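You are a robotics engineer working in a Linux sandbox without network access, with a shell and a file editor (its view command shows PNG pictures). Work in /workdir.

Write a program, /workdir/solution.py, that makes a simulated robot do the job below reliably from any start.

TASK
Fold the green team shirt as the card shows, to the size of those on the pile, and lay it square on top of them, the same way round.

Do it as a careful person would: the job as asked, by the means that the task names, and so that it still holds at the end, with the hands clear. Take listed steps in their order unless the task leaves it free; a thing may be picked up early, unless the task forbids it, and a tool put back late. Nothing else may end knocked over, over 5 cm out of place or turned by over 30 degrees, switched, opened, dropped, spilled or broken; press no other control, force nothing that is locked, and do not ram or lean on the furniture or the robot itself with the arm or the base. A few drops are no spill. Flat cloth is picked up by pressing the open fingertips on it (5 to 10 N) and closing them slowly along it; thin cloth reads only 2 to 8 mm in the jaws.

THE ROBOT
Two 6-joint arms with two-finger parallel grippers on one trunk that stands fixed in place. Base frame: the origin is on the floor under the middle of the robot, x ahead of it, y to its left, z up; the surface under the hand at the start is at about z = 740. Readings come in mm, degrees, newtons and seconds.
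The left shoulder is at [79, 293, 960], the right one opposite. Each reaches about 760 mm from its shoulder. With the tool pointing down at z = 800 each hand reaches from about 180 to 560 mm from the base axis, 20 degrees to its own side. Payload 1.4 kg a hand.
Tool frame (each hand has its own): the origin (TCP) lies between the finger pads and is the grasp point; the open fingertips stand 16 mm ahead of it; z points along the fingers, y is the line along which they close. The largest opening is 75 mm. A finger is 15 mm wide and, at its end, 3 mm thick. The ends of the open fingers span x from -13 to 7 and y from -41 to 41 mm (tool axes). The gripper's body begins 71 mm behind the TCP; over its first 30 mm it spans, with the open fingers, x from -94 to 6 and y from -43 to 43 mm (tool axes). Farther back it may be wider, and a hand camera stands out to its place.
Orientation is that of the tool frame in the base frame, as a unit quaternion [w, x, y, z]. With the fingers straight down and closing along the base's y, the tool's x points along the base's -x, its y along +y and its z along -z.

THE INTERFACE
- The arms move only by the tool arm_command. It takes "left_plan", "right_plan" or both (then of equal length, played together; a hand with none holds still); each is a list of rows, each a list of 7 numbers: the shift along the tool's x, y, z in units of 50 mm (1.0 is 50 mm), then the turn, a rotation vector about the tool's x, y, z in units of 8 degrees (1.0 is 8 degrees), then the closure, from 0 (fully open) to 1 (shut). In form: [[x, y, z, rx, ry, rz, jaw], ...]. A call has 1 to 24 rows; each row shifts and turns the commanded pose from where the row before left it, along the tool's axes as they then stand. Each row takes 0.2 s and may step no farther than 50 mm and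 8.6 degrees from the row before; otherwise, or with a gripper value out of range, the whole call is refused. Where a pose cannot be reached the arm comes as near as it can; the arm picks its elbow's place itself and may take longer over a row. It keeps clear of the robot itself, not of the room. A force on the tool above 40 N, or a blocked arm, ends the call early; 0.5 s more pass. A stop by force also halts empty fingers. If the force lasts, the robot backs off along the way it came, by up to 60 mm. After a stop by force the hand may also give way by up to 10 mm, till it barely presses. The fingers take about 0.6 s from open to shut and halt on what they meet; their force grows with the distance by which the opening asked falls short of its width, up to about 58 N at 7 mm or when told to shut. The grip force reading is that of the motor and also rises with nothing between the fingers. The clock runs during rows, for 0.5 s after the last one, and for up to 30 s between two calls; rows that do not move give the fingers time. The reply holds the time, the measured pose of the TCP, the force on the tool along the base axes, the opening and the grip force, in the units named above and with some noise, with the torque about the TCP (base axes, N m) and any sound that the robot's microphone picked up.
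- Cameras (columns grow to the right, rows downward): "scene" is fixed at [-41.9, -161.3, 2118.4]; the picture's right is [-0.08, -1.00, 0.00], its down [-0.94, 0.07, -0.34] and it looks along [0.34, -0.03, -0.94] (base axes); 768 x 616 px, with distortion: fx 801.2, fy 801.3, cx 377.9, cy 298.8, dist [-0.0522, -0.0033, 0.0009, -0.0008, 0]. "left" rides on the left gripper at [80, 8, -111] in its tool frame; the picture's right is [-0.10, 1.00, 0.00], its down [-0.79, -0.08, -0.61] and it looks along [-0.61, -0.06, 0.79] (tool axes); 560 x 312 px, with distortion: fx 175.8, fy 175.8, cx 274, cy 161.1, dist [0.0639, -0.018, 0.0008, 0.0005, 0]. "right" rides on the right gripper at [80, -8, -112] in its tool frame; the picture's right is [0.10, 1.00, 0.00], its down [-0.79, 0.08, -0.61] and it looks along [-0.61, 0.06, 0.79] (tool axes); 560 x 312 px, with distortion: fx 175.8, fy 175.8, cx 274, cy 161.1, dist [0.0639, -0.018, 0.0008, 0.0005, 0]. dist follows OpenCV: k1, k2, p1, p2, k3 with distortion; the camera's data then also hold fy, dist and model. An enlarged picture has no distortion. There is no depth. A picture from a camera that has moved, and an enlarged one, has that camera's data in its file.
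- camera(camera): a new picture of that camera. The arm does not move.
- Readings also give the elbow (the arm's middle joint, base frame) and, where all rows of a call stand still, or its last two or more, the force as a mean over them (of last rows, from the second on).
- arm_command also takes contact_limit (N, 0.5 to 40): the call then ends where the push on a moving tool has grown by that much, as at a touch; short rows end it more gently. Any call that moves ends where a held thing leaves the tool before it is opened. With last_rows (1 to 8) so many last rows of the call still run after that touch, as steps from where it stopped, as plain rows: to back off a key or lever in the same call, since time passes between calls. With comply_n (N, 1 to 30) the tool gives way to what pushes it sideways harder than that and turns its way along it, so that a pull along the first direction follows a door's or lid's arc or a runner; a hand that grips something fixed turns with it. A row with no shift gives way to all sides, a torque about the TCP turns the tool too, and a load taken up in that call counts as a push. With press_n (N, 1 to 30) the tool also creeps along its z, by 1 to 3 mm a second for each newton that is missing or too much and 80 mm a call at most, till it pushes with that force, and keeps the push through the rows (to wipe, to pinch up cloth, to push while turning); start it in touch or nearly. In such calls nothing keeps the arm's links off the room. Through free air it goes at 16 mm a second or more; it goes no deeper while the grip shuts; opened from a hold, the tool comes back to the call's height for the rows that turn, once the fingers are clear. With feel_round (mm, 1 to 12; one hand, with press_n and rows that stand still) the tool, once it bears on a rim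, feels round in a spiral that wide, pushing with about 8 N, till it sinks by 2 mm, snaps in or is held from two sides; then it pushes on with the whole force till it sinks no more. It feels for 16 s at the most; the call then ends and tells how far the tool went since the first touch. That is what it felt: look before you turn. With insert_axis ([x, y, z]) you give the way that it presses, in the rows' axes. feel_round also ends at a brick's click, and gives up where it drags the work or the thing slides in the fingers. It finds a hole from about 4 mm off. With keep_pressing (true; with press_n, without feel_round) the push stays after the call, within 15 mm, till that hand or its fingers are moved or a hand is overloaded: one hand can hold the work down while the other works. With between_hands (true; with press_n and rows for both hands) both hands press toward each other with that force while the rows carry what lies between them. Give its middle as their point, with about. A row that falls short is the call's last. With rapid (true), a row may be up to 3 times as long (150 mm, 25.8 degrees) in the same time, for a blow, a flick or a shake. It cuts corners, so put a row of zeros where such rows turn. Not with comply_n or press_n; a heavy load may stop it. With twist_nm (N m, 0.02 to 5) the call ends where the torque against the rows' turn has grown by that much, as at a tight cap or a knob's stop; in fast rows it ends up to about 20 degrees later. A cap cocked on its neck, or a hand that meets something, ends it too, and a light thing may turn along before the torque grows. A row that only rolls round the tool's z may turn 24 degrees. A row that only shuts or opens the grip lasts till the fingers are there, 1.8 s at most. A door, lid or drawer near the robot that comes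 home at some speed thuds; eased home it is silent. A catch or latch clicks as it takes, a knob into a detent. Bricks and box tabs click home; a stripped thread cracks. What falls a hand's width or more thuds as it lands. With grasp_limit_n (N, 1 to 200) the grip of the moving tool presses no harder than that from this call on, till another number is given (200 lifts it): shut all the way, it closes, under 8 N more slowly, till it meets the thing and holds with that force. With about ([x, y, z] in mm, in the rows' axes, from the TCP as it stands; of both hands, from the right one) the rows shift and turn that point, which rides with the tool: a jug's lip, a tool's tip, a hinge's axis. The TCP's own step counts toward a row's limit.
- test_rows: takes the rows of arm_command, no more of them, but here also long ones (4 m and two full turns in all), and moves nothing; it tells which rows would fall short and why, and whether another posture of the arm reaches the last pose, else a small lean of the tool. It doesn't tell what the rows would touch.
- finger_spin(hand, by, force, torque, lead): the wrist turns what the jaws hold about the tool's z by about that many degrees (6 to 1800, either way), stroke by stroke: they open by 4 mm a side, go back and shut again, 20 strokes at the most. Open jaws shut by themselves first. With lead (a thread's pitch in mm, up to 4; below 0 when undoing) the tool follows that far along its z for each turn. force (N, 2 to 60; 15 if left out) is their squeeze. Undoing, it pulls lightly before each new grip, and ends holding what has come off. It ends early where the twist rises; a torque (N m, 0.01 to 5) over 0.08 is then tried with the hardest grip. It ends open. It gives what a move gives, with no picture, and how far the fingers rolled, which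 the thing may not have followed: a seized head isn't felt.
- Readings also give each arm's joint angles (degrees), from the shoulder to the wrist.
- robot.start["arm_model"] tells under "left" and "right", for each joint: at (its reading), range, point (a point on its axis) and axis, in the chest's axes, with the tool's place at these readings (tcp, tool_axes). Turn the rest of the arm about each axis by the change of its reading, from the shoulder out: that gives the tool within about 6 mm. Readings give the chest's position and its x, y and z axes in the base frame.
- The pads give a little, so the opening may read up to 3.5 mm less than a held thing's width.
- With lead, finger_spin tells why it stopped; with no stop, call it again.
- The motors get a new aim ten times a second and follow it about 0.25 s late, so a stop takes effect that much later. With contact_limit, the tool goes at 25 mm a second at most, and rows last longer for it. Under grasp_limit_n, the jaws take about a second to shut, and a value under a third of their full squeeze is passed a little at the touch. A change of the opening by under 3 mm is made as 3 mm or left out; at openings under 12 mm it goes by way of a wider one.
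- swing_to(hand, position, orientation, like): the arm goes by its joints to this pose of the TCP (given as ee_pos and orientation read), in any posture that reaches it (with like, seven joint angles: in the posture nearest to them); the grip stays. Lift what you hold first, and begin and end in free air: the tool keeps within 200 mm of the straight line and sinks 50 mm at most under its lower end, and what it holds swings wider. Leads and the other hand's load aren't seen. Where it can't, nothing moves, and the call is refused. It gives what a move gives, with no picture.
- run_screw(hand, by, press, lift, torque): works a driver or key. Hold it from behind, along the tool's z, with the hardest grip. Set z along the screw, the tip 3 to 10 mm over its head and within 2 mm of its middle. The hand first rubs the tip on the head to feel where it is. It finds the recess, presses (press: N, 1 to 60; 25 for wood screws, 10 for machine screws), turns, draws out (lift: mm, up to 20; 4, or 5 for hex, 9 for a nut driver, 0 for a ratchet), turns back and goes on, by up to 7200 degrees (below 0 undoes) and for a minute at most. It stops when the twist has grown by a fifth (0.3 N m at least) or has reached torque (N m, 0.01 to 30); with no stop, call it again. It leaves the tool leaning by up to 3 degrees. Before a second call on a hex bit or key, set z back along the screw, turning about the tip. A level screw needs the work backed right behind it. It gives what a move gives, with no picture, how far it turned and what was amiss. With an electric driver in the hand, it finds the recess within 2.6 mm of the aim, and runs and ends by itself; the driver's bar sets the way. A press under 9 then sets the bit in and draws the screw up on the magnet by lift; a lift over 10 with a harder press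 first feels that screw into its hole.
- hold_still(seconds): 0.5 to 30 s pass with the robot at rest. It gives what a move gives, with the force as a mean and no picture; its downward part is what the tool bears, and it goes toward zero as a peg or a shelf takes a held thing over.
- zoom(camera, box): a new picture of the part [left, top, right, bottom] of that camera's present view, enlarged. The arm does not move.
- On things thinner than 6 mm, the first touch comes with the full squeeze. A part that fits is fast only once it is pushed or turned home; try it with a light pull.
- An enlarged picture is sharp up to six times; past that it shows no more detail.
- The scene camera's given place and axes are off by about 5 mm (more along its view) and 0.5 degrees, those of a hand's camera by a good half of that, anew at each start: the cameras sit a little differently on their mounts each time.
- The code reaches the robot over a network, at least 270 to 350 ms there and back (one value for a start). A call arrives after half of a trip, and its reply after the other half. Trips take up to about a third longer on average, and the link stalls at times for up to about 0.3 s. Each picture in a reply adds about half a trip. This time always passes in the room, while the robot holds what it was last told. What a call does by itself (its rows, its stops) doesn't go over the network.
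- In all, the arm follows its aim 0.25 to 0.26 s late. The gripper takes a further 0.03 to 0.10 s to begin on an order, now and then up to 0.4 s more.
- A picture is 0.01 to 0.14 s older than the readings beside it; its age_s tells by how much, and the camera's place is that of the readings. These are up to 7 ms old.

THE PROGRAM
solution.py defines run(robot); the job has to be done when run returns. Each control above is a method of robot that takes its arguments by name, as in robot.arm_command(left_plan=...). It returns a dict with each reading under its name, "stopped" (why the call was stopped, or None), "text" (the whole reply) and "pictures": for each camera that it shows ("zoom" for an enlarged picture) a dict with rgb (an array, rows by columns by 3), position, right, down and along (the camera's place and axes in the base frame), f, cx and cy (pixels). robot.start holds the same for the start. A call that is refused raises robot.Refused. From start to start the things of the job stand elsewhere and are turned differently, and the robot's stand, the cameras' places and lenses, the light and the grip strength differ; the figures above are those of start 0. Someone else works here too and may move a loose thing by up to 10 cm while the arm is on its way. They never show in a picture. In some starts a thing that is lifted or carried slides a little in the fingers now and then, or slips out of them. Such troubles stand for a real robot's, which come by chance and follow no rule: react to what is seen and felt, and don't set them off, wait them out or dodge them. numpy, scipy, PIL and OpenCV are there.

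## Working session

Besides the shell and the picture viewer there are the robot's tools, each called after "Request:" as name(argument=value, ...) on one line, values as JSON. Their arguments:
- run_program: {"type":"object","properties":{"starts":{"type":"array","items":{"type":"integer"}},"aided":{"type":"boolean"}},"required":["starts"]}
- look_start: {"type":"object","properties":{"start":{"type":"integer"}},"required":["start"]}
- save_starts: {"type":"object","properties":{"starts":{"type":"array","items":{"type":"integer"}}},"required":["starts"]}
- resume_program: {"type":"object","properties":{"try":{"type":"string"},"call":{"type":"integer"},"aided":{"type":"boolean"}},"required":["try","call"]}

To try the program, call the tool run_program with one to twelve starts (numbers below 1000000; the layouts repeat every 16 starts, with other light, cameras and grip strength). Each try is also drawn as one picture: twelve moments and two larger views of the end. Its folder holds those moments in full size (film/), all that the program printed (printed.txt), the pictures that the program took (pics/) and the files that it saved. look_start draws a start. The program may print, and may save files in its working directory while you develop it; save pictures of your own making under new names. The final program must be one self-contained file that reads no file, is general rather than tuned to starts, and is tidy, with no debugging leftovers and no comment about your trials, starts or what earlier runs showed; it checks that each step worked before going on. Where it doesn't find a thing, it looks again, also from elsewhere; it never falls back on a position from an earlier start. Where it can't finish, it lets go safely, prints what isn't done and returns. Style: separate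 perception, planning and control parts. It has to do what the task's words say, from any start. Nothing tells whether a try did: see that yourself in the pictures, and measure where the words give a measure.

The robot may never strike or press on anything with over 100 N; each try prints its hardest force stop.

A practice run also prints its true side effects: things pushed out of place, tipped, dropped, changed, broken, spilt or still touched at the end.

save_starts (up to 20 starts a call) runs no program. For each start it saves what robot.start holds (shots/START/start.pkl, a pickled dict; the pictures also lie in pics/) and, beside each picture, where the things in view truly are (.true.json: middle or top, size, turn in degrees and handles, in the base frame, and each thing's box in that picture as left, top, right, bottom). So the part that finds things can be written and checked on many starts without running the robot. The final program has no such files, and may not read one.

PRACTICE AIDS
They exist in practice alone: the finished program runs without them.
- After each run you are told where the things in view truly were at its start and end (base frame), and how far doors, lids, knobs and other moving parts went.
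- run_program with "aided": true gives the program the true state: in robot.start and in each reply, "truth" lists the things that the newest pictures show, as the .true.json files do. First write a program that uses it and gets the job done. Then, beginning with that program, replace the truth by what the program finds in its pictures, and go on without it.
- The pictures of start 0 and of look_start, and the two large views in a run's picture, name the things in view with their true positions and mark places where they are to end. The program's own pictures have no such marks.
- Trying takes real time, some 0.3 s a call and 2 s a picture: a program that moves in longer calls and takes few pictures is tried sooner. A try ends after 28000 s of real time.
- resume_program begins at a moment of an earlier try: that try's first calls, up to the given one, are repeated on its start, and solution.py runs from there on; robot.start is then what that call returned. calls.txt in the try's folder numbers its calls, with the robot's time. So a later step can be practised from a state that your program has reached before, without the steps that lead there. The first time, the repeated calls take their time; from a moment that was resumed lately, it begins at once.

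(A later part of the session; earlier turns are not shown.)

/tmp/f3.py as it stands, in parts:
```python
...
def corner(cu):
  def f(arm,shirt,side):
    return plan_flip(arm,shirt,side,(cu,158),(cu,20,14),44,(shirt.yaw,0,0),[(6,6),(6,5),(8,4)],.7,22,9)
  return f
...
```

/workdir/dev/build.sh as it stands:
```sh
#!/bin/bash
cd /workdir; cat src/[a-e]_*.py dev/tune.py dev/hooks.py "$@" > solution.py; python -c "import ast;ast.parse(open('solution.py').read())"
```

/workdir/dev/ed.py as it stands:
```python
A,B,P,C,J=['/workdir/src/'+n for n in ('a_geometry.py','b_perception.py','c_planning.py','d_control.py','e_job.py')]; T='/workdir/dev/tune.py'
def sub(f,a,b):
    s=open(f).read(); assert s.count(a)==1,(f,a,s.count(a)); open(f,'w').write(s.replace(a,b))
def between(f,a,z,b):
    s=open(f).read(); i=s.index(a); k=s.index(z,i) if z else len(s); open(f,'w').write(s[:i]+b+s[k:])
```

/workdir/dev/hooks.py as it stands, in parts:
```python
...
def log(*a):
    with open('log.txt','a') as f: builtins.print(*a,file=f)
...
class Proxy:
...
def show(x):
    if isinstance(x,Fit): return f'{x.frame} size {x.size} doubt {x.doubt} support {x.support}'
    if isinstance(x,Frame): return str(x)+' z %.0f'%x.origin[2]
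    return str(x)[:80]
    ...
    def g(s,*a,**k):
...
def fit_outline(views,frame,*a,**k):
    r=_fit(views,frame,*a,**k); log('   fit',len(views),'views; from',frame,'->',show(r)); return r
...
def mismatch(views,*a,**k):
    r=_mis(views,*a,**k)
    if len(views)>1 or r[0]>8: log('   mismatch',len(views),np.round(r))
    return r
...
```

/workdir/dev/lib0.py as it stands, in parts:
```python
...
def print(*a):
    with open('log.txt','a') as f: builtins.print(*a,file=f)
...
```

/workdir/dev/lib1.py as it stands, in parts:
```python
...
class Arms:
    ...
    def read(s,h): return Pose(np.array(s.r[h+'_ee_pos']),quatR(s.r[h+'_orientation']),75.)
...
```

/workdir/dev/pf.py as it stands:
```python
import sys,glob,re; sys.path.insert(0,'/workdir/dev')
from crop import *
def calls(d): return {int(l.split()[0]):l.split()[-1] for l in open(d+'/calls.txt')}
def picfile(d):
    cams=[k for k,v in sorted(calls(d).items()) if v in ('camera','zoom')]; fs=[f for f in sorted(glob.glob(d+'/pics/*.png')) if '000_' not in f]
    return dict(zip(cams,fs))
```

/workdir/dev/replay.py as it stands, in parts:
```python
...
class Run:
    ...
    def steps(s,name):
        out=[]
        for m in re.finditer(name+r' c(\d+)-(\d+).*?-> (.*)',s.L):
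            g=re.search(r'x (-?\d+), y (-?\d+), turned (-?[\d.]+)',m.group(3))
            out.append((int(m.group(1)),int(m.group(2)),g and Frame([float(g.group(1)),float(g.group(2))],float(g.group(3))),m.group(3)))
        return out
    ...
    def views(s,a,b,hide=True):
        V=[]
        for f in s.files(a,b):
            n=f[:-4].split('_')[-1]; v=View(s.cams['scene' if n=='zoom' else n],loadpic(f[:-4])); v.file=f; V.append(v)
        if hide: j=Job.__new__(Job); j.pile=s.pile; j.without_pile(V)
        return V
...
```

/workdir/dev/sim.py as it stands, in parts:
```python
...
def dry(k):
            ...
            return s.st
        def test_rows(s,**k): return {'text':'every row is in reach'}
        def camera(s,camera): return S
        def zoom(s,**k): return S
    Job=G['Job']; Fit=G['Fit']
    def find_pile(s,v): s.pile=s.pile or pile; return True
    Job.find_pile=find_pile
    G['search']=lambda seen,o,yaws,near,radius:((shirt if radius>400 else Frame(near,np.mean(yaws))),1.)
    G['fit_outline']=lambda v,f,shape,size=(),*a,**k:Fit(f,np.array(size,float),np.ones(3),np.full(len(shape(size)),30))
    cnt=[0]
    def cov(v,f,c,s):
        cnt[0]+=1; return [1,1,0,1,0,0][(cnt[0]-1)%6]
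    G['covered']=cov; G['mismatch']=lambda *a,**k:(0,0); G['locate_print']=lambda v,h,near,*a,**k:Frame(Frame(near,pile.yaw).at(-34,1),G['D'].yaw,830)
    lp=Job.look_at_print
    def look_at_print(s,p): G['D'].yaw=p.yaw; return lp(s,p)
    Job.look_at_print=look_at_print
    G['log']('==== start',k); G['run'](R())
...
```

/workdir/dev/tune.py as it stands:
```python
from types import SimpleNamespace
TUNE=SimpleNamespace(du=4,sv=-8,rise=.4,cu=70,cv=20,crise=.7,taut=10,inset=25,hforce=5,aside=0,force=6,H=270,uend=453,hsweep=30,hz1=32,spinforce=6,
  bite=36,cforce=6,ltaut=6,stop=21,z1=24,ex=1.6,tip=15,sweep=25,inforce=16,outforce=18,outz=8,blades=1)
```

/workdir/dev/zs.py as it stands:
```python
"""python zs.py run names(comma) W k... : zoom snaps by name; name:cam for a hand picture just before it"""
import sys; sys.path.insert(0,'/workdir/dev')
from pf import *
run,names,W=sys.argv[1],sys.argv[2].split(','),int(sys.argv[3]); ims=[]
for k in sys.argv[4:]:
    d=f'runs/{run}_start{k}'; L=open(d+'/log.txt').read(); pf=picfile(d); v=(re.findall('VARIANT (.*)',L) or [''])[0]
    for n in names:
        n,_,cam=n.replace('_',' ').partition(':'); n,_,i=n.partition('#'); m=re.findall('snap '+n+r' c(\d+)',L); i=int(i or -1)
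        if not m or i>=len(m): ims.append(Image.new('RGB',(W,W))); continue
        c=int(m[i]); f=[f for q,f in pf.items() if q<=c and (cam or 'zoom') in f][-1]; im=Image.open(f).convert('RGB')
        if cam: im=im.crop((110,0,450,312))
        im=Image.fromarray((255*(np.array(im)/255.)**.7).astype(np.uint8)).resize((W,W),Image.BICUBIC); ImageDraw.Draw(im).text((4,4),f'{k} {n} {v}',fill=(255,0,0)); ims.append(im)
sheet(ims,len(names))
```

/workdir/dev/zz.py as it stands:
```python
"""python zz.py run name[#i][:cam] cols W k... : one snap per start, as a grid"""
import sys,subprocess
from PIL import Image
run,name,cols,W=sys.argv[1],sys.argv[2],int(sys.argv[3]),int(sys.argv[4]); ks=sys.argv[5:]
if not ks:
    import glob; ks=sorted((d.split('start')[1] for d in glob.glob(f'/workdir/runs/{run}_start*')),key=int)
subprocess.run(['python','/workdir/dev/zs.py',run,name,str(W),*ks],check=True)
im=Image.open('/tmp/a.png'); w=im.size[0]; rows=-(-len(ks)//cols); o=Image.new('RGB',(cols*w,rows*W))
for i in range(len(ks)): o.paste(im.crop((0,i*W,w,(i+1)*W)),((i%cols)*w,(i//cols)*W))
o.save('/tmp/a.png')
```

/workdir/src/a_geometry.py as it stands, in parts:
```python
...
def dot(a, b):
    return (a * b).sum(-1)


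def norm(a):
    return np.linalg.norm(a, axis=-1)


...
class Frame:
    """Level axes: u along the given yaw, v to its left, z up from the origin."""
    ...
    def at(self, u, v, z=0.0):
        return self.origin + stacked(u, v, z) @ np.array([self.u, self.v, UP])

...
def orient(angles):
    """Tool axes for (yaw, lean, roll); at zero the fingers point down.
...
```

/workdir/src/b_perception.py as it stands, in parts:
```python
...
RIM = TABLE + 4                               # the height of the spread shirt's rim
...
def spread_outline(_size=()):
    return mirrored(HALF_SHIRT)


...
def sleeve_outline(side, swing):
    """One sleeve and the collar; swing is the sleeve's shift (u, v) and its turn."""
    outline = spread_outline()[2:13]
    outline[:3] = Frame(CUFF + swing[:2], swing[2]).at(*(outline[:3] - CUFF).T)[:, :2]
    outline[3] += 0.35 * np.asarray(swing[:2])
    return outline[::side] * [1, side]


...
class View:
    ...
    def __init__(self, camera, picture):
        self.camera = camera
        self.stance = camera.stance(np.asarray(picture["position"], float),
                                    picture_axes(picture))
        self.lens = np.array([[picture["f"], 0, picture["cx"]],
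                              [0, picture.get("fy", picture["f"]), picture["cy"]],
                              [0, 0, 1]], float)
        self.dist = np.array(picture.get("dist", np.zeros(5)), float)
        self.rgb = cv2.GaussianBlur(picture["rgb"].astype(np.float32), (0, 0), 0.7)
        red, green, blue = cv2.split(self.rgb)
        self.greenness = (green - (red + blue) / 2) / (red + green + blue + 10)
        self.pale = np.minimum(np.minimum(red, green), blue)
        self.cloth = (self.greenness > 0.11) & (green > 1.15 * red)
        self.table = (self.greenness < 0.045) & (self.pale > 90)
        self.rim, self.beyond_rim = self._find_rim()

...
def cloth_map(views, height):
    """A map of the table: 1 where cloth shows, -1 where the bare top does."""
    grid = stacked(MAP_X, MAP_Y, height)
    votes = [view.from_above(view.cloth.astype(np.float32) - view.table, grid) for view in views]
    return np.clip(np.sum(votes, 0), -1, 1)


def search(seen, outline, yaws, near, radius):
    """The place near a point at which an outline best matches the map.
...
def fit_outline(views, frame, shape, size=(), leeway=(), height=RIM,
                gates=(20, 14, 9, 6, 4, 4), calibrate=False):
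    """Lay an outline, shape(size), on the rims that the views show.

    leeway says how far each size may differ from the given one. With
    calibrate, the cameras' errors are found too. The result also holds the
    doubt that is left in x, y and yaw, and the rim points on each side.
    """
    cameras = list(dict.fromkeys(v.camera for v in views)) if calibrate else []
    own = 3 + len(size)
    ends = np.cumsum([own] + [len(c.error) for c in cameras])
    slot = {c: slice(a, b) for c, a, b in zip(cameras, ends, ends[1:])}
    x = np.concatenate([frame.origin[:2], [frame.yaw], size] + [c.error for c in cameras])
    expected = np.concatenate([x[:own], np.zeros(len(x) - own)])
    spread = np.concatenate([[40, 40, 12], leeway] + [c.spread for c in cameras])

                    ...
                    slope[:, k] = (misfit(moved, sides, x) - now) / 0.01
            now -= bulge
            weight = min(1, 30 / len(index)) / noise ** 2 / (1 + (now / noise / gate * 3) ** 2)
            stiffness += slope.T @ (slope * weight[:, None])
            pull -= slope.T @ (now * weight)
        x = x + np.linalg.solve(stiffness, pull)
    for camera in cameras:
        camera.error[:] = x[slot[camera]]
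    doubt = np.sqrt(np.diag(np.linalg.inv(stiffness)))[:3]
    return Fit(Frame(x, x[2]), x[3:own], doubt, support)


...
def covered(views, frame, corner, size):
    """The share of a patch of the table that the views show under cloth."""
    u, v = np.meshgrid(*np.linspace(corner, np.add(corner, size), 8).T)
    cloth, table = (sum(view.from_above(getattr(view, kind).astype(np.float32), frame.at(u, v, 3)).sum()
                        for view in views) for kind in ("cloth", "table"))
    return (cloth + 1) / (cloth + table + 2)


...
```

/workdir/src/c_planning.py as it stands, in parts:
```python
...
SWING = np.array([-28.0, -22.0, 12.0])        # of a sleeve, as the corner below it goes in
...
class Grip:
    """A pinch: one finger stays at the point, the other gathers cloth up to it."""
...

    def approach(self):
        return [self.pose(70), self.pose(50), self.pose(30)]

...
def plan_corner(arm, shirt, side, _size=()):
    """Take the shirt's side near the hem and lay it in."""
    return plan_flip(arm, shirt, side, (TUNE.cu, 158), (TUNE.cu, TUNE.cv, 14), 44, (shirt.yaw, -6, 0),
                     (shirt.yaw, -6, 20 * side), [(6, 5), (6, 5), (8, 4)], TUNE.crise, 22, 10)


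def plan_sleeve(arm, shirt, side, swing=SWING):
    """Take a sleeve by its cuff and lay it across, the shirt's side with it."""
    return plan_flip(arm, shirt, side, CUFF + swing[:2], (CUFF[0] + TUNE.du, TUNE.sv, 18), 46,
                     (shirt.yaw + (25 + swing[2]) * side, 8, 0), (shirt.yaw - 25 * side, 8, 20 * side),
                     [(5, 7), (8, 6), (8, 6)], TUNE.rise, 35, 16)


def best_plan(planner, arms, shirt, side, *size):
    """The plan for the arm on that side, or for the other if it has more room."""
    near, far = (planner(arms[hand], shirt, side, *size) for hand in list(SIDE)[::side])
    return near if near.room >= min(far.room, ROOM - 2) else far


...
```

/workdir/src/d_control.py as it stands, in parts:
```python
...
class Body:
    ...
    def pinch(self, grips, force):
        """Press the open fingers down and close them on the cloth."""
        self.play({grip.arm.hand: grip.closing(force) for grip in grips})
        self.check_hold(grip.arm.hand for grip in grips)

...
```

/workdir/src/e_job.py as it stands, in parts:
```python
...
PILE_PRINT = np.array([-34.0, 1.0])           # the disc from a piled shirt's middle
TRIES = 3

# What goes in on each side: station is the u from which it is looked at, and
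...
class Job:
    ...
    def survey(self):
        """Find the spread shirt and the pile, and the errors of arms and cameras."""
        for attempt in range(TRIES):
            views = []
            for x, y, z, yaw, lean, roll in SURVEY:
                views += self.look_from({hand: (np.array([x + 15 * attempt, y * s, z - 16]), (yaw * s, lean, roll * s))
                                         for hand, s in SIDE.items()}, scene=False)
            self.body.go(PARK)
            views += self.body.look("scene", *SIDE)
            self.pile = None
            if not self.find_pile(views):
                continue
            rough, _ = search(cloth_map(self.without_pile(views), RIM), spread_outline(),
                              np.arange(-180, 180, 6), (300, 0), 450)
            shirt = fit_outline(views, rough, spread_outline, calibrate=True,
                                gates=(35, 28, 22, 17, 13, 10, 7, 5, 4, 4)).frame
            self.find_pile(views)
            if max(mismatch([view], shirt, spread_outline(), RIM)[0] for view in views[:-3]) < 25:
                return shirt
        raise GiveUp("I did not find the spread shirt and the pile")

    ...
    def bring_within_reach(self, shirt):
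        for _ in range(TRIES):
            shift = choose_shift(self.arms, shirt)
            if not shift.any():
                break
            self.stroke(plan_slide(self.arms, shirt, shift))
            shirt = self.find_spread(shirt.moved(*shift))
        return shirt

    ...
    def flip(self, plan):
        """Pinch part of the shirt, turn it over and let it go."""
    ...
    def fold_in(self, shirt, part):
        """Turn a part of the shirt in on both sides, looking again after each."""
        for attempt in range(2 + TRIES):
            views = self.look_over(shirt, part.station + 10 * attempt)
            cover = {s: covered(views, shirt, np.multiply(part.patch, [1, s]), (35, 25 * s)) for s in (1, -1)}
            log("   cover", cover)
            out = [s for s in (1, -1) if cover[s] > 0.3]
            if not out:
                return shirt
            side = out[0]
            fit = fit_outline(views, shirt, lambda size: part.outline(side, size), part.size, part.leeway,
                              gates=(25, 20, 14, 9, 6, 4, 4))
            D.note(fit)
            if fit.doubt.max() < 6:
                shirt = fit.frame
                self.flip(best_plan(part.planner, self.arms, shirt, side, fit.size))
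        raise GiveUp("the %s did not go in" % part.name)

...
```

View /tmp/a.png

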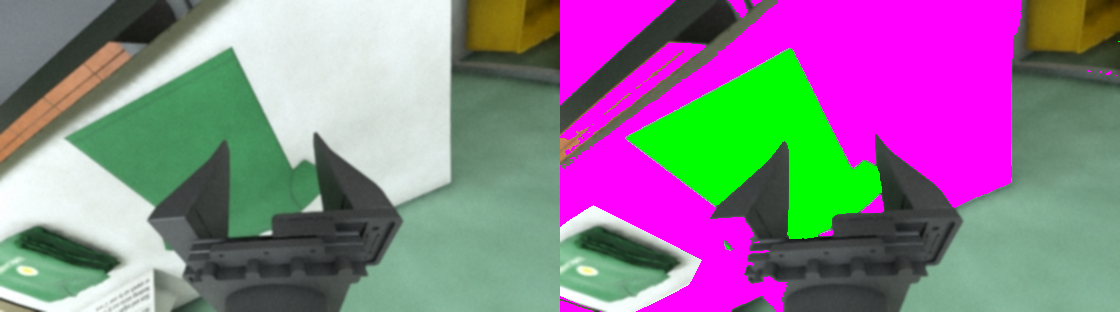

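```bash
cd /workdir && cat > /tmp/e.py <<'E'
exec(open('/workdir/dev/ed.py').read())
sub(B,'(self.pale > 90)','(self.pale > max(0.6 * np.percentile(self.pale, 90), 70))')
sub(B,'''With
    calibrate, the cameras' errors are found too. The result also holds the
    doubt that is left in x, y and yaw, and the rim points on each side.''','''With
    calibrate, the cameras' errors are found too. The result also holds the
    doubt that is left about the least certain corner.''')
sub(B,'''    doubt = np.sqrt(np.diag(np.linalg.inv(stiffness)))[:3]
''','''    corners = np.array([Frame(y, y[2]).at(*shape(y[3:own]).T).ravel() for y in x + 0.01 * np.eye(own + 1, len(x), -1)])
    slope = (corners[1:] - corners[0]).T / 0.01
    doubt = np.sqrt(dot(slope @ np.linalg.inv(stiffness)[:own, :own], slope).max())
''')
sub(J,'if fit.doubt.max() < 6:','if fit.doubt < DOUBT:')
sub(J,'TRIES = 3\n','DOUBT = 8.0                                   # the most that a fit may leave\nTRIES = 3\n')
sub(J,'''            if max(mismatch([view], shirt, spread_outline(), RIM)[0] for view in views[:-3]) < 25:''','''            if sorted(mismatch([view], shirt, spread_outline(), RIM)[0] for view in views[:-3])[-2] < 25:''')
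sub(J,'if not shift.any():','if norm(shift) < 10:')
# roll so that the outer finger bears
sub(P,'''    def approach(self):''','''    def dipped(self, degrees):
        """The same pinch with the gathering finger set that much lower."""
        way = np.sign(self.outward @ self.axes[:, 1])
        return Grip(self.arm, self.point, self.outward, self.angles - [0, 0, way * degrees], self.opening, self.touch, degrees)

    def approach(self):''')
E
cat > /tmp/t.py <<'E'
exec(open('/workdir/dev/replay.py').read())
for a in ([0,0,5],[90,20,5],[-90,20,5]): print(orient(a)[:,1], orient(a)[:,2])
E
python /tmp/t.py
```

```text
[0.  1.  0.1] [-0.   0.1 -1. ]
[-1.   0.   0.1] [-0.1  0.3 -0.9]
[1.  0.  0.1] [ 0.1 -0.3 -0.9]
```

```bash
cd /workdir && python - <<'E'
s=open('/tmp/e.py').read(); s=s[:s.index('# roll so that')]
s+='''
sub(P,'def plan_corner(arm, shirt, side, _size=()):','def plan_corner(arm, shirt, side, _size=(), dip=DIP):')
sub(P,'44, (shirt.yaw, -6, 0),','44, (shirt.yaw, -6, -dip * side),')
sub(P,'def plan_sleeve(arm, shirt, side, swing=SWING):','def plan_sleeve(arm, shirt, side, swing=SWING, dip=DIP):')
sub(P,'* side, 8, 0), (shirt.yaw - 25','* side, 8, -dip * side), (shirt.yaw - 25')
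sub(P,'side, *size):','side, *details):'); sub(P,'side, *size) for','side, *details) for')
sub(P,'ROOM = 8.0 ','DIP = 2.0                                     # the roll that sets the gathering finger lower\\nROOM = 8.0 ')
sub(J,'def flip(self, plan):','def flip(self, plan, force):')
sub(J,'self.body.pinch([plan.grip], TUNE.force)','self.body.pinch([plan.grip], force)')
sub(J,"""        for attempt in range(2 + TRIES):
""","""        tried = dict.fromkeys((1, -1), 0)
        for attempt in range(3 + TRIES):
""")
sub(J,"""                self.flip(best_plan(part.planner, self.arms, shirt, side, fit.size))
""","""                plan = best_plan(part.planner, self.arms, shirt, side, fit.size, TUNE.dip + 3 * min(tried[side], 2))
                self.flip(plan, min(6 + 2 * tried[side], 10))
                tried[side] += 1
""")
sub(T,'cu=70,cv=20','cu=28,cv=40,dip=2'); sub(T,'sv=-8','sv=-4'); sub(T,'stop=21','stop=17')
'''
exec(s)
E
sed -i "s/doubt {x.doubt}/doubt {x.doubt:.1f}/" dev/hooks.py; sed -i "s/np.ones(3),np.full/1.,np.full/" dev/sim.py
sed -i 's/log("   cover", cover)/log("   cover", np.array(list(cover.values())) * 100)/' src/e_job.py
cat > dev/x2.py <<'E'
KEYS='cu cv sv dip rise blades outforce'.split()
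PLAN={0:(22,35,-4,2,.4,1,18),1:(22,50,4,2,.4,1,18),2:(40,42,-4,0,.4,1,18),3:(40,50,4,2,.6,1,18),
4:(22,42,-4,4,.6,1,18),5:(40,35,4,2,.4,1,18),6:(22,50,-10,2,.4,1,14),7:(40,58,-4,0,.6,1,14),
8:(22,42,4,4,.4,1,22),10:(40,42,-10,2,.4,0,22),11:(40,50,-4,2,.4,1,18),15:(22,58,-4,2,.4,0,14)}
_v=PLAN.get(START%16,PLAN[4]); TUNE.__dict__.update(zip(KEYS,_v)); log('VARIANT',_v)
E
dev/build.sh dev/x2.py && python dev/sim.py 0 1 2 3 4 5 6 7 8 10 11 15; grep -E '====|!!|room=-|Error|room=[0-3] ' /tmp/dry/log.txt | cut -c1-150 | head -40
cat > /tmp/t.py <<'E'
exec(open('/workdir/dev/replay.py').read())
for d in sorted(glob.glob('runs/017_*'))+sorted(glob.glob('runs/016_*')):
    r=Run(d); a,b,F,_=r.steps('survey')[0]; V=r.views(b-28,b)
    m=sorted(mismatch([v],F,spread_outline(),RIM)[0] for v in V[:-3]); rough,sc=search(cloth_map(V,RIM),spread_outline(),np.arange(-180,180,6),(300,0),450)
    out=''
    if '017' in d and len(r.steps('flip'))>1:
        b=r.steps('flip')[1][1]; V=r.views(b+4,b+8); f=fit_outline(V,F,lambda s:sleeve_outline(1,s),SWING,(20,20,8),gates=(25,20,14,9,6,4,4)); out=f'{f.size} {f.doubt:.1f} {covered(V,F,(300,170),(35,25)):.2f} {covered(V,F,(300,-170),(35,-25)):.2f}'
    print(d[-3:],np.round(m[-3:]),round(sc,2),out)
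E
python /tmp/t.py
```

```text
==== start 0
  c43 t=0.0 rt=1 left n=14 room=1 at=[262. -89. 738.] [  0. -11.   4.] err=[-0. -0.  0.] F=[-0.1, 0.7, -0.4] op=3
==== start 1
==== start 2
==== start 3
  c1 t=0.0 rt=0 left n=5 room=2 at=[310. 240. 990.] [-15.   0.   0.] err=[ 0.  0. -0.] F=[-0.6, 0.1, -0.6] op=75.0
==== start 4
  c35 t=0.0 rt=0 left n=14 room=2 at=[227. 172. 743.] [ 11. -26.  -4.] err=[0. 0. 0.] F=[-0.1, 0.9, 0.5] op=3
==== start 5
==== start 6
==== start 7
==== start 8
==== start 10
==== start 11
==== start 15
224 [0. 0. 0.] 0.94 [-24.8 -22.5  12.2] 1.9 0.99 0.99
225 [0. 0. 0.] 0.94 [-29.9 -28.5  13.4] 1.5 0.99 0.99
226 [0. 0. 0.] 0.86 [-37.7 -49.8  19.4] 1.9 0.71 0.49
227 [0. 0. 0.] 0.91 [-46.7 -41.4  21.3] 1.7 0.75 0.99
228 [0. 0. 0.] 0.93 [-37.8 -45.2  18.4] 1.9 0.93 0.99
229 [0. 0. 1.] 0.9 [-44.8 -58.3  27. ] 1.4 0.54 0.87
230 [0. 0. 0.] 0.94 [-36.2 -46.3  19.8] 1.9 0.94 0.65
231 [0. 0. 0.] 0.84 [-41.1 -53.   22.8] 1.7 0.01 0.03
232 [0. 0. 1.] 0.91 [-28. -22.  12.] 112.2 0.50 0.50
234 [0. 0. 0.] 0.91 [-35.3 -46.9  19.9] 1.9 0.99 0.99
235 [0. 0. 0.] 0.86 [-35.1 -50.1  20.3] 1.8 0.55 0.10
239 [0. 0. 0.] 0.85 [-34.2 -40.4  20. ] 2.5 0.18 0.53
208 [0. 0. 0.] 0.8 
209 [0. 0. 0.] 0.9 
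210 [0. 0. 0.] 0.9 
211 [0. 0. 0.] 0.9 
212 [0. 0. 0.] 0.91 
213 [0. 0. 0.] 0.77 
214 [0. 0. 0.] 0.93 
215 [0. 0. 0.] 0.82 
216 [0. 0. 0.] 0.91 
218 [0. 0. 0.] 0.81 
219 [0. 0. 0.] 0.8 
223 [0. 0. 0.] 0.85 
```

Request:
run_program(starts=[240,241,242,243,244,245,246,247,248,250,251,255], aided=true)

```text
start 240: the program ran to its end; ended at 253 s after 150 calls; force stops 0; side effects: none; picture: runs/018_start240/film.png
truly, at the start (base frame, mm): green team shirt middle [499.0, 65.0, 742.0], its own corners (two of the hem, then the upper outer ends) [[241.0, -119.0, 742.0], [238.0, 246.0, 743.0], [624.0, 340.0, 743.0], [628.0, -208.0, 743.0]], the middle of its top edge [723.0, 67.0, 742.0], 100% lying open; folded team shirt middle [334.0, -324.0, 792.0], turned -103.0 degrees; folded team shirt middle [335.0, -340.0, 771.0], turned -102.0 degrees; folded team shirt middle [342.0, -333.0, 750.0], turned -104.0 degrees
truly, at the end (base frame, mm): green team shirt middle [327.0, -311.0, 812.0], its own corners (two of the hem, then the upper outer ends) [[447.0, -249.0, 810.0], [398.0, -402.0, 810.0], [368.0, -316.0, 815.0], [385.0, -332.0, 807.0]], the middle of its top edge [460.0, -328.0, 804.0], 33% lying open; folded team shirt middle [343.0, -317.0, 792.0], turned -102.0 degrees; folded team shirt middle [345.0, -332.0, 771.0], turned -100.0 degrees; folded team shirt middle [351.0, -327.0, 750.0], turned -103.0 degrees; folding card middle [688.0, -471.0, 873.0], turned -89.0 degrees

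start 241: the program ran to its end; ended at 270 s after 155 calls; force stops 0; side effects: none; picture: runs/018_start241/film.png
truly, at the start (base frame, mm): green team shirt middle [518.0, 131.0, 742.0], its own corners (two of the hem, then the upper outer ends) [[255.0, -47.0, 742.0], [261.0, 318.0, 743.0], [649.0, 403.0, 743.0], [640.0, -146.0, 743.0]], the middle of its top edge [742.0, 127.0, 742.0], 100% lying open; folded team shirt middle [454.0, -311.0, 792.0], turned -87.0 degrees; folded team shirt middle [461.0, -314.0, 771.0], turned -86.0 degrees; folded team shirt middle [465.0, -310.0, 750.0], turned -88.0 degrees
truly, at the end (base frame, mm): green team shirt middle [436.0, -306.0, 810.0], its own corners (two of the hem, then the upper outer ends) [[521.0, -203.0, 808.0], [539.0, -417.0, 774.0], [484.0, -302.0, 811.0], [489.0, -307.0, 808.0]], the middle of its top edge [566.0, -300.0, 800.0], 32% lying open; folded team shirt middle [443.0, -298.0, 792.0], turned -88.0 degrees; folded team shirt middle [454.0, -301.0, 771.0], turned -85.0 degrees; folded team shirt middle [459.0, -297.0, 750.0], turned -88.0 degrees

start 242: the program ran to its end; ended at 316 s after 183 calls; force stops 0; side effects: none; picture: runs/018_start242/film.png
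truly, at the start (base frame, mm): green team shirt middle [453.0, -38.0, 742.0], its own corners (two of the hem, then the upper outer ends) [[177.0, -195.0, 742.0], [212.0, 169.0, 743.0], [606.0, 223.0, 743.0], [553.0, -323.0, 743.0]], the middle of its top edge [676.0, -59.0, 742.0], 100% lying open; folded team shirt middle [411.0, -517.0, 792.0], turned -69.0 degrees; folded team shirt middle [417.0, -522.0, 771.0], turned -68.0 degrees; folded team shirt middle [420.0, -512.0, 750.0], turned -70.0 degrees
truly, at the end (base frame, mm): green team shirt middle [395.0, -496.0, 812.0], its own corners (two of the hem, then the upper outer ends) [[445.0, -338.0, 780.0], [509.0, -541.0, 806.0], [434.0, -464.0, 814.0], [458.0, -461.0, 807.0]], the middle of its top edge [521.0, -469.0, 804.0], 32% lying open; folded team shirt middle [420.0, -493.0, 771.0], turned -68.0 degrees; folded team shirt middle [424.0, -483.0, 750.0], turned -71.0 degrees; folding card middle [704.0, -594.0, 873.0], turned -88.0 degrees

start 243: the program ran to its end; ended at 263 s after 151 calls; force stops 0; side effects: none; picture: runs/018_start243/film.png
truly, at the start (base frame, mm): green team shirt middle [498.0, 71.0, 742.0], its own corners (two of the hem, then the upper outer ends) [[249.0, -126.0, 742.0], [228.0, 238.0, 743.0], [609.0, 352.0, 743.0], [641.0, -196.0, 743.0]], the middle of its top edge [722.0, 84.0, 742.0], 100% lying open
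truly, at the end (base frame, mm): green team shirt middle [448.0, -395.0, 813.0], its own corners (two of the hem, then the upper outer ends) [[572.0, -345.0, 809.0], [515.0, -486.0, 806.0], [445.0, -400.0, 807.0], [503.0, -407.0, 807.0]], the middle of its top edge [583.0, -414.0, 802.0], 33% lying open; folded team shirt middle [460.0, -400.0, 792.0], turned -101.0 degrees; folded team shirt middle [461.0, -415.0, 771.0], turned -100.0 degrees; folded team shirt middle [468.0, -411.0, 750.0], turned -102.0 degrees

start 244: the program ran to its end; ended at 139 s after 86 calls; force stops 0; side effects: none; picture: runs/018_start244/film.png
truly, at the start (base frame, mm): green team shirt middle [478.0, 63.0, 742.0], its own corners (two of the hem, then the upper outer ends) [[261.0, -169.0, 742.0], [186.0, 188.0, 743.0], [545.0, 358.0, 743.0], [659.0, -180.0, 743.0]], the middle of its top edge [697.0, 109.0, 742.0], 100% lying open; folded team shirt middle [355.0, -439.0, 792.0], turned -119.0 degrees; folded team shirt middle [354.0, -442.0, 771.0], turned -118.0 degrees; folded team shirt middle [362.0, -440.0, 750.0], turned -121.0 degrees
truly, at the end (base frame, mm): green team shirt middle [455.0, 62.0, 748.0], its own corners (two of the hem, then the upper outer ends) [[237.0, -8.0, 753.0], [224.0, 27.0, 749.0], [563.0, 70.0, 748.0], [559.0, 116.0, 773.0]], the middle of its top edge [665.0, 114.0, 742.0], 54% lying open; folded team shirt middle [355.0, -439.0, 792.0], turned -119.0 degrees; folded team shirt middle [354.0, -442.0, 771.0], turned -118.0 degrees; folded team shirt middle [362.0, -440.0, 750.0], turned -121.0 degrees
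Not done: the left hand holds no cloth

start 245: the program ran to its end; ended at 280 s after 160 calls; force stops 0; side effects: none; picture: runs/018_start245/film.png
truly, at the start (base frame, mm): green team shirt middle [455.0, 145.0, 742.0], its own corners (two of the hem, then the upper outer ends) [[210.0, -57.0, 742.0], [182.0, 307.0, 743.0], [560.0, 428.0, 743.0], [603.0, -119.0, 743.0]], the middle of its top edge [678.0, 162.0, 742.0], 100% lying open; folded team shirt middle [323.0, -308.0, 792.0], turned -100.0 degrees; folded team shirt middle [324.0, -322.0, 771.0], turned -99.0 degrees; folded team shirt middle [331.0, -318.0, 750.0], turned -102.0 degrees
truly, at the end (base frame, mm): green team shirt middle [318.0, -300.0, 813.0], its own corners (two of the hem, then the upper outer ends) [[432.0, -247.0, 809.0], [395.0, -393.0, 806.0], [381.0, -291.0, 810.0], [367.0, -322.0, 807.0]], the middle of its top edge [453.0, -310.0, 797.0], 32% lying open; folded team shirt middle [328.0, -304.0, 792.0], turned -99.0 degrees; folded team shirt middle [330.0, -317.0, 771.0], turned -98.0 degrees; folded team shirt middle [336.0, -314.0, 750.0], turned -101.0 degrees; folding card middle [667.0, -409.0, 873.0], turned -81.0 degrees

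start 246: the program ran to its end; ended at 263 s after 157 calls; force stops 0; side effects: none; picture: runs/018_start246/film.png
truly, at the start (base frame, mm): green team shirt middle [483.0, 32.0, 742.0], its own corners (two of the hem, then the upper outer ends) [[206.0, -124.0, 742.0], [243.0, 239.0, 743.0], [637.0, 293.0, 743.0], [582.0, -254.0, 742.0]], the middle of its top edge [706.0, 10.0, 742.0], 100% lying open; folded team shirt middle [406.0, -473.0, 792.0], turned -91.0 degrees; folded team shirt middle [409.0, -480.0, 771.0], turned -90.0 degrees; folded team shirt middle [414.0, -476.0, 750.0], turned -93.0 degrees
truly, at the end (base frame, mm): green team shirt middle [395.0, -459.0, 812.0], its own corners (two of the hem, then the upper outer ends) [[505.0, -356.0, 806.0], [488.0, -535.0, 810.0], [451.0, -454.0, 813.0], [444.0, -479.0, 807.0]], the middle of its top edge [527.0, -462.0, 804.0], 33% lying open; folded team shirt middle [408.0, -460.0, 792.0], turned -91.0 degrees; folded team shirt middle [412.0, -467.0, 771.0], turned -90.0 degrees; folded team shirt middle [416.0, -463.0, 750.0], turned -92.0 degrees; folding card middle [716.0, -563.0, 873.0], turned -88.0 degrees

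start 247: the program ran to its end; ended at 265 s after 151 calls; force stops 0; side effects: none; picture: runs/018_start247/film.png
truly, at the start (base frame, mm): green team shirt middle [459.0, 165.0, 742.0], its own corners (two of the hem, then the upper outer ends) [[170.0, 34.0, 742.0], [237.0, 392.0, 743.0], [634.0, 412.0, 743.0], [533.0, -128.0, 743.0]], the middle of its top edge [679.0, 124.0, 742.0], 100% lying open; folded team shirt middle [320.0, -271.0, 792.0], turned -101.0 degrees; folded team shirt middle [321.0, -286.0, 771.0], turned -100.0 degrees; folded team shirt middle [327.0, -281.0, 750.0], turned -103.0 degrees
truly, at the end (base frame, mm): green team shirt middle [315.0, -263.0, 812.0], its own corners (two of the hem, then the upper outer ends) [[441.0, -166.0, 783.0], [383.0, -385.0, 805.0], [366.0, -254.0, 813.0], [359.0, -298.0, 807.0]], the middle of its top edge [445.0, -294.0, 803.0], 33% lying open; folded team shirt middle [328.0, -265.0, 792.0], turned -101.0 degrees; folded team shirt middle [329.0, -280.0, 771.0], turned -99.0 degrees; folded team shirt middle [335.0, -276.0, 750.0], turned -102.0 degrees; folding card middle [690.0, -387.0, 873.0], turned -94.0 degrees

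start 248: the program ran to its end; ended at 270 s after 157 calls; force stops 0; side effects: none; picture: runs/018_start248/film.png
truly, at the start (base frame, mm): green team shirt middle [540.0, 71.0, 742.0], its own corners (two of the hem, then the upper outer ends) [[291.0, -126.0, 742.0], [271.0, 238.0, 743.0], [651.0, 352.0, 743.0], [682.0, -196.0, 743.0]], the middle of its top edge [764.0, 83.0, 742.0], 100% lying open; folded team shirt middle [434.0, -356.0, 792.0], turned -112.0 degrees; folded team shirt middle [433.0, -365.0, 771.0], turned -111.0 degrees; folded team shirt middle [441.0, -359.0, 750.0], turned -113.0 degrees
truly, at the end (base frame, mm): green team shirt middle [420.0, -342.0, 813.0], its own corners (two of the hem, then the upper outer ends) [[552.0, -300.0, 809.0], [472.0, -452.0, 811.0], [468.0, -359.0, 812.0], [478.0, -366.0, 807.0]], the middle of its top edge [536.0, -402.0, 802.0], 33% lying open; folded team shirt middle [429.0, -342.0, 792.0], turned -110.0 degrees; folded team shirt middle [429.0, -352.0, 771.0], turned -109.0 degrees; folded team shirt middle [437.0, -346.0, 750.0], turned -112.0 degrees

start 250: the program ran to its end; ended at 268 s after 153 calls; force stops 0; side effects: none; picture: runs/018_start250/film.png
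truly, at the start (base frame, mm): green team shirt middle [519.0, 63.0, 742.0], its own corners (two of the hem, then the upper outer ends) [[314.0, -179.0, 742.0], [221.0, 173.0, 743.0], [571.0, 361.0, 743.0], [712.0, -170.0, 743.0]], the middle of its top edge [735.0, 121.0, 742.0], 100% lying open; folded team shirt middle [361.0, -353.0, 792.0], turned -88.0 degrees; folded team shirt middle [368.0, -358.0, 771.0], turned -87.0 degrees; folded team shirt middle [370.0, -354.0, 750.0], turned -90.0 degrees
truly, at the end (base frame, mm): green team shirt middle [357.0, -353.0, 813.0], its own corners (two of the hem, then the upper outer ends) [[457.0, -276.0, 809.0], [447.0, -424.0, 807.0], [415.0, -337.0, 811.0], [419.0, -355.0, 807.0]], the middle of its top edge [490.0, -337.0, 796.0], 32% lying open; folded team shirt middle [366.0, -353.0, 792.0], turned -86.0 degrees; folded team shirt middle [372.0, -357.0, 771.0], turned -85.0 degrees; folded team shirt middle [377.0, -353.0, 750.0], turned -88.0 degrees; folding card middle [669.0, -513.0, 873.0], turned -91.0 degrees

start 251: the program ran to its end; ended at 297 s after 172 calls; force stops 0; side effects: none; picture: runs/018_start251/film.png
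truly, at the start (base frame, mm): green team shirt middle [460.0, -67.0, 742.0], its own corners (two of the hem, then the upper outer ends) [[199.0, -248.0, 742.0], [201.0, 117.0, 743.0], [588.0, 207.0, 743.0], [585.0, -342.0, 743.0]], the middle of its top edge [684.0, -68.0, 742.0], 100% lying open; folded team shirt middle [393.0, -559.0, 792.0], turned -62.0 degrees; folded team shirt middle [399.0, -564.0, 771.0], turned -61.0 degrees; folded team shirt middle [401.0, -556.0, 750.0], turned -64.0 degrees
truly, at the end (base frame, mm): green team shirt middle [374.0, -567.0, 811.0], its own corners (two of the hem, then the upper outer ends) [[436.0, -456.0, 812.0], [512.0, -606.0, 803.0], [409.0, -526.0, 814.0], [417.0, -533.0, 807.0]], the middle of its top edge [492.0, -507.0, 804.0], 32% lying open; folded team shirt middle [391.0, -551.0, 792.0], turned -62.0 degrees; folded team shirt middle [397.0, -557.0, 771.0], turned -61.0 degrees; folded team shirt middle [399.0, -549.0, 750.0], turned -63.0 degrees; folding card middle [689.0, -567.0, 873.0], turned -85.0 degrees

start 255: the program ran to its end; ended at 285 s after 161 calls; force stops 0; side effects: none; picture: runs/018_start255/film.png
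truly, at the start (base frame, mm): green team shirt middle [461.0, 25.0, 742.0], its own corners (two of the hem, then the upper outer ends) [[203.0, -160.0, 742.0], [199.0, 205.0, 743.0], [585.0, 301.0, 743.0], [591.0, -248.0, 743.0]], the middle of its top edge [685.0, 27.0, 742.0], 100% lying open; folded team shirt middle [361.0, -452.0, 792.0], turned -79.0 degrees; folded team shirt middle [367.0, -453.0, 771.0], turned -78.0 degrees; folded team shirt middle [372.0, -446.0, 750.0], turned -81.0 degrees
truly, at the end (base frame, mm): green team shirt middle [362.0, -431.0, 812.0], its own corners (two of the hem, then the upper outer ends) [[375.0, -326.0, 785.0], [458.0, -490.0, 811.0], [397.0, -419.0, 809.0], [459.0, -335.0, 802.0]], the middle of its top edge [486.0, -427.0, 797.0], 33% lying open; folded team shirt middle [361.0, -436.0, 792.0], turned -78.0 degrees; folded team shirt middle [366.0, -440.0, 771.0], turned -78.0 degrees; folded team shirt middle [370.0, -433.0, 750.0], turned -80.0 degrees
```

```bash
cd /workdir; python dev/zz.py 018 'seen#0' 4 400 && cp /tmp/a.png /tmp/seen.png; python dev/zz.py 018 strip 4 400 && cp /tmp/a.png /tmp/strip.png;  python dev/zz.py 018 hem_free 4 400 && cp /tmp/a.png /tmp/hem.png; cat > dev/tab.py <<'E'
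import sys,re,glob
for d in sorted(glob.glob(f'/workdir/runs/{sys.argv[1]}_*'),key=lambda d:int(d.split('start')[1])):
    L=open(d+'/log.txt').read(); g=lambda p,i=0:(re.findall(p,L) or ['-'])[i]
    print(d.split('start')[1],g('VARIANT (.*)'),'strip',g(r'find_strip.*size (\[.*?\])'),'packet',g(r'find_packet.*size (\[.*?\])',-1),'held',g(r'held print (.*)')[:40].replace('array',''),'strokes',len(re.findall('drag x',L)))
    print('   hem',g(r'snap hem free c\d+ own (.*?) corners'))
    for i in (0,-1): print('   pile',g(r'print at (.*?) \{',i) if i==0 else g(r'print at .*? (true .*?) \{',i))
E
python dev/tab.py 018
```

```text
240 (22, 35, -4, 2, 0.4, 1, 18) strip [182.2 217.6 209.8] packet [237.6 217.5] held (([-2.1,  4.8]), 3.650450385984499, strokes 2
   hem [[478,-21,3],[471,32,6],[392,-20,8],[397,27,15],[495,-8,2]] top 40
   pile [15.5  9.6] 1.8 true [[-123,-100,27],[105,-108,7],[96,129,1],[-127,108,17],[118,17,1]] top 33 [[89,89,8],[71,-69,9],[30,9,14],[44,-4,6],[118,17,1]] top 33
   pile true [[-124,-106,23],[103,-111,6],[95,125,7],[-129,105,17],[117,14,2]] top 32 [[88,88,8],[71,-72,8],[24,6,13],[44,-6,5],[117,14,2]] top 32
241 (22, 50, 4, 2, 0.4, 1, 18) strip [211.5 229.6 207.5] packet [231.  224.9] held None strokes 2
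   hem [[488,-40,6],[487,61,6],[371,-24,11],[385,40,16],[485,2,2]] top 42
   pile [15.5 -5.5] -2.4 true [[-119,99,16],[-123,-106,16],[98,-128,-11],[104,116,13],[122,-7,-1]] top 34 [[82,93,6],[89,-123,-26],[40,-8,11],[45,-11,8],[122,-7,-1]] top 34
   pile true [[-54,-11,19],[-45,-223,22],[174,-227,-11],[167,13,20],[191,-106,-2]] top 34 [[146,-9,6],[164,-223,-28],[109,-108,9],[114,-113,6],[191,-106,-2]] top 34
242 (40, 42, -4, 0, 0.4, 1, 18) strip [188.9 211.2 203.2] packet [231.  209.2] held None strokes 4
   hem [[488,-30,5],[498,49,7],[394,-42,6],[398,46,15],[501,3,2]] top 47
   pile [13.5 -7.7] -3.1 true [[-116,109,8],[-127,-97,22],[87,-117,-2],[105,114,23],[114,-8,2]] top 41 [[87,127,-25],[74,-69,10],[34,22,14],[54,11,6],[114,-8,2]] top 41
   pile true [[-121,100,13],[-134,-107,12],[88,-124,-7],[89,121,-15],[107,-22,2]] top 38 [[83,128,-22],[70,-85,4],[28,14,12],[51,8,5],[107,-22,2]] top 38
243 (40, 50, 4, 2, 0.6, 1, 18) strip [194.3 204.3 220.9] packet [234.3 223. ] held (([16.9,  6. ]), 1.2162538324778325 strokes 2
   hem [[470,-20,4],[462,56,6],[324,27,17],[369,26,24],[480,7,2]] top 44
   pile [16.9 13.1] 3.1 true [[-113,-107,25],[113,-97,7],[103,131,2],[-121,109,27],[122,18,1]] top 37 [[98,78,8],[68,-66,5],[-17,-1,8],[41,5,5],[122,18,1]] top 37
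   pile true [[-114,-112,24],[112,-105,5],[99,129,1],[-119,102,31],[123,10,0]] top 35 [[99,75,7],[70,-74,4],[-15,-3,5],[44,1,5],[123,10,0]] top 35
244 (22, 42, -4, 4, 0.6, 1, 18) strip [168.5 222.3 220.3] packet - held - strokes 0
   hem -
   pile -
   pile -
245 (40, 35, 4, 2, 0.4, 1, 18) strip [181.9 212.6 201. ] packet [237.1 214. ] held (([16.7, 14.5]), 2.1787696287554468 strokes 2
   hem [[480,-23,4],[470,36,7],[385,-36,9],[394,24,13],[485,-7,2]] top 40
   pile [23.5  5.1] 2.6 true [[-120,-95,21],[113,-109,2],[99,117,-10],[-124,104,22],[125,16,-6]] top 34 [[96,74,8],[81,-75,5],[51,22,9],[42,-11,5],[125,16,-6]] top 34
   pile true [[-121,-95,20],[111,-111,1],[99,114,-9],[-125,104,21],[124,14,-5]] top 33 [[94,73,7],[80,-77,4],[50,21,8],[41,-12,5],[124,14,-5]] top 33
246 (22, 50, -10, 2, 0.4, 1, 14) strip [200.1 215.2 212.8] packet [231.6 218.2] held (([10.2, -4.8]), -2.905670800981482 strokes 2
   hem [[486,-41,6],[487,38,5],[398,-23,11],[388,30,13],[491,-1,2]] top 36
   pile [16.6 -0.9] -1.9 true [[-126,-99,28],[96,-120,-1],[108,118,10],[-117,108,12],[120,3,2]] top 31 [[96,106,3],[80,-72,6],[45,9,14],[34,-16,5],[120,3,2]] top 31
   pile true [[-128,-103,24],[96,-123,0],[107,115,12],[-117,106,14],[119,0,2]] top 31 [[95,106,4],[81,-74,8],[43,7,11],[36,-18,5],[119,0,2]] top 31
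247 (40, 58, -4, 0, 0.6, 1, 14) strip [205.5 222.9 206.2] packet [234.6 215.2] held (([13.5, -0.8]), -0.408001731069276 strokes 2
   hem [[487,-48,7],[491,54,7],[383,-46,9],[391,38,13],[491,0,2]] top 45
   pile [16.9 -6.4] -1.2 true [[-114,-105,33],[107,-108,3],[110,109,12],[-112,108,20],[118,-3,2]] top 44 [[92,115,-10],[78,-105,5],[37,18,11],[38,-26,5],[118,-3,2]] top 44
   pile true [[-115,-108,32],[106,-111,1],[109,107,13],[-113,105,22],[120,-6,1]] top 42 [[92,119,-19],[77,-107,3],[35,18,11],[37,-26,5],[120,-6,1]] top 42
248 (22, 42, 4, 4, 0.4, 1, 22) strip [188.1 220.  225.9] packet [235. 230.] held (([ 18.6, -13.9]), -3.7257713113133 strokes 2
   hem [[483,-41,5],[484,30,5],[389,-14,7],[399,22,18],[492,-2,2]] top 48
   pile [ 20.3 -12.6] -5.3 true [[-122,-103,24],[95,-127,-1],[109,120,6],[-111,108,22],[121,-15,1]] top 36 [[101,84,7],[79,-86,8],[40,1,14],[51,-4,6],[121,-15,1]] top 36
   pile true [[-122,-104,23],[95,-129,1],[111,116,9],[-106,112,15],[121,-20,0]] top 35 [[101,82,7],[78,-89,9],[42,-3,10],[54,-6,5],[121,-20,0]] top 35
250 (40, 42, -10, 2, 0.4, 0, 22) strip [196.6 214.  204.7] packet [240.1 213.3] held (([21.7,  5.4]), 2.596906103591266, strokes 2
   hem [[484,-32,4],[480,33,6],[406,-24,12],[397,31,15],[495,-5,2]] top 42
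   pile [25.7  2.2] 2.7 true [[-125,98,13],[-117,-102,13],[124,-93,6],[104,123,-3],[125,11,-6]] top 34 [[97,73,7],[77,-74,6],[51,15,11],[54,-4,5],[125,11,-6]] top 34
   pile true [[-124,98,14],[-117,-104,11],[120,-98,4],[106,120,0],[125,7,-6]] top 34 [[96,70,7],[76,-76,5],[50,13,9],[53,-6,5],[125,7,-6]] top 34
251 (40, 50, -4, 2, 0.4, 1, 18) strip [191.  218.6 205.3] packet [229.2 214.8] held None strokes 2
   hem [[493,-33,5],[491,55,6],[393,-11,12],[401,7,23],[494,-1,2]] top 40
   pile [  5.9 -10.3] -0.1 true [[-126,104,14],[-136,-102,15],[92,-124,4],[88,115,6],[108,-8,2]] top 35 [[86,65,8],[79,-106,2],[29,15,11],[31,5,5],[108,-8,2]] top 35
   pile true [[-131,94,15],[-135,-106,9],[94,-124,2],[87,113,10],[110,-9,2]] top 36 [[84,63,10],[81,-105,1],[28,14,12],[31,4,5],[110,-9,2]] top 36
255 (22, 58, -4, 2, 0.4, 0, 14) strip [167.2 203.2 207.7] packet [226.4 211.4] held (([23.7, -9.2]), -1.550780298281239 strokes 2
   hem [[525,-42,5],[501,28,4],[395,-20,8],[417,49,15],[506,-4,2]] top 40
   pile [22.1 -6. ] -4.3 true [[-101,91,16],[-118,-99,15],[105,-122,4],[98,143,-24],[128,-13,-6]] top 35 [[36,106,-16],[88,-68,8],[41,8,9],[118,82,-3],[128,-13,-6]] top 35
   pile true [[-100,92,18],[-122,-100,15],[99,-127,0],[93,150,-23],[124,-17,-5]] top 33 [[37,105,-17],[84,-73,9],[39,9,7],[117,78,0],[124,-17,-5]] top 33
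```

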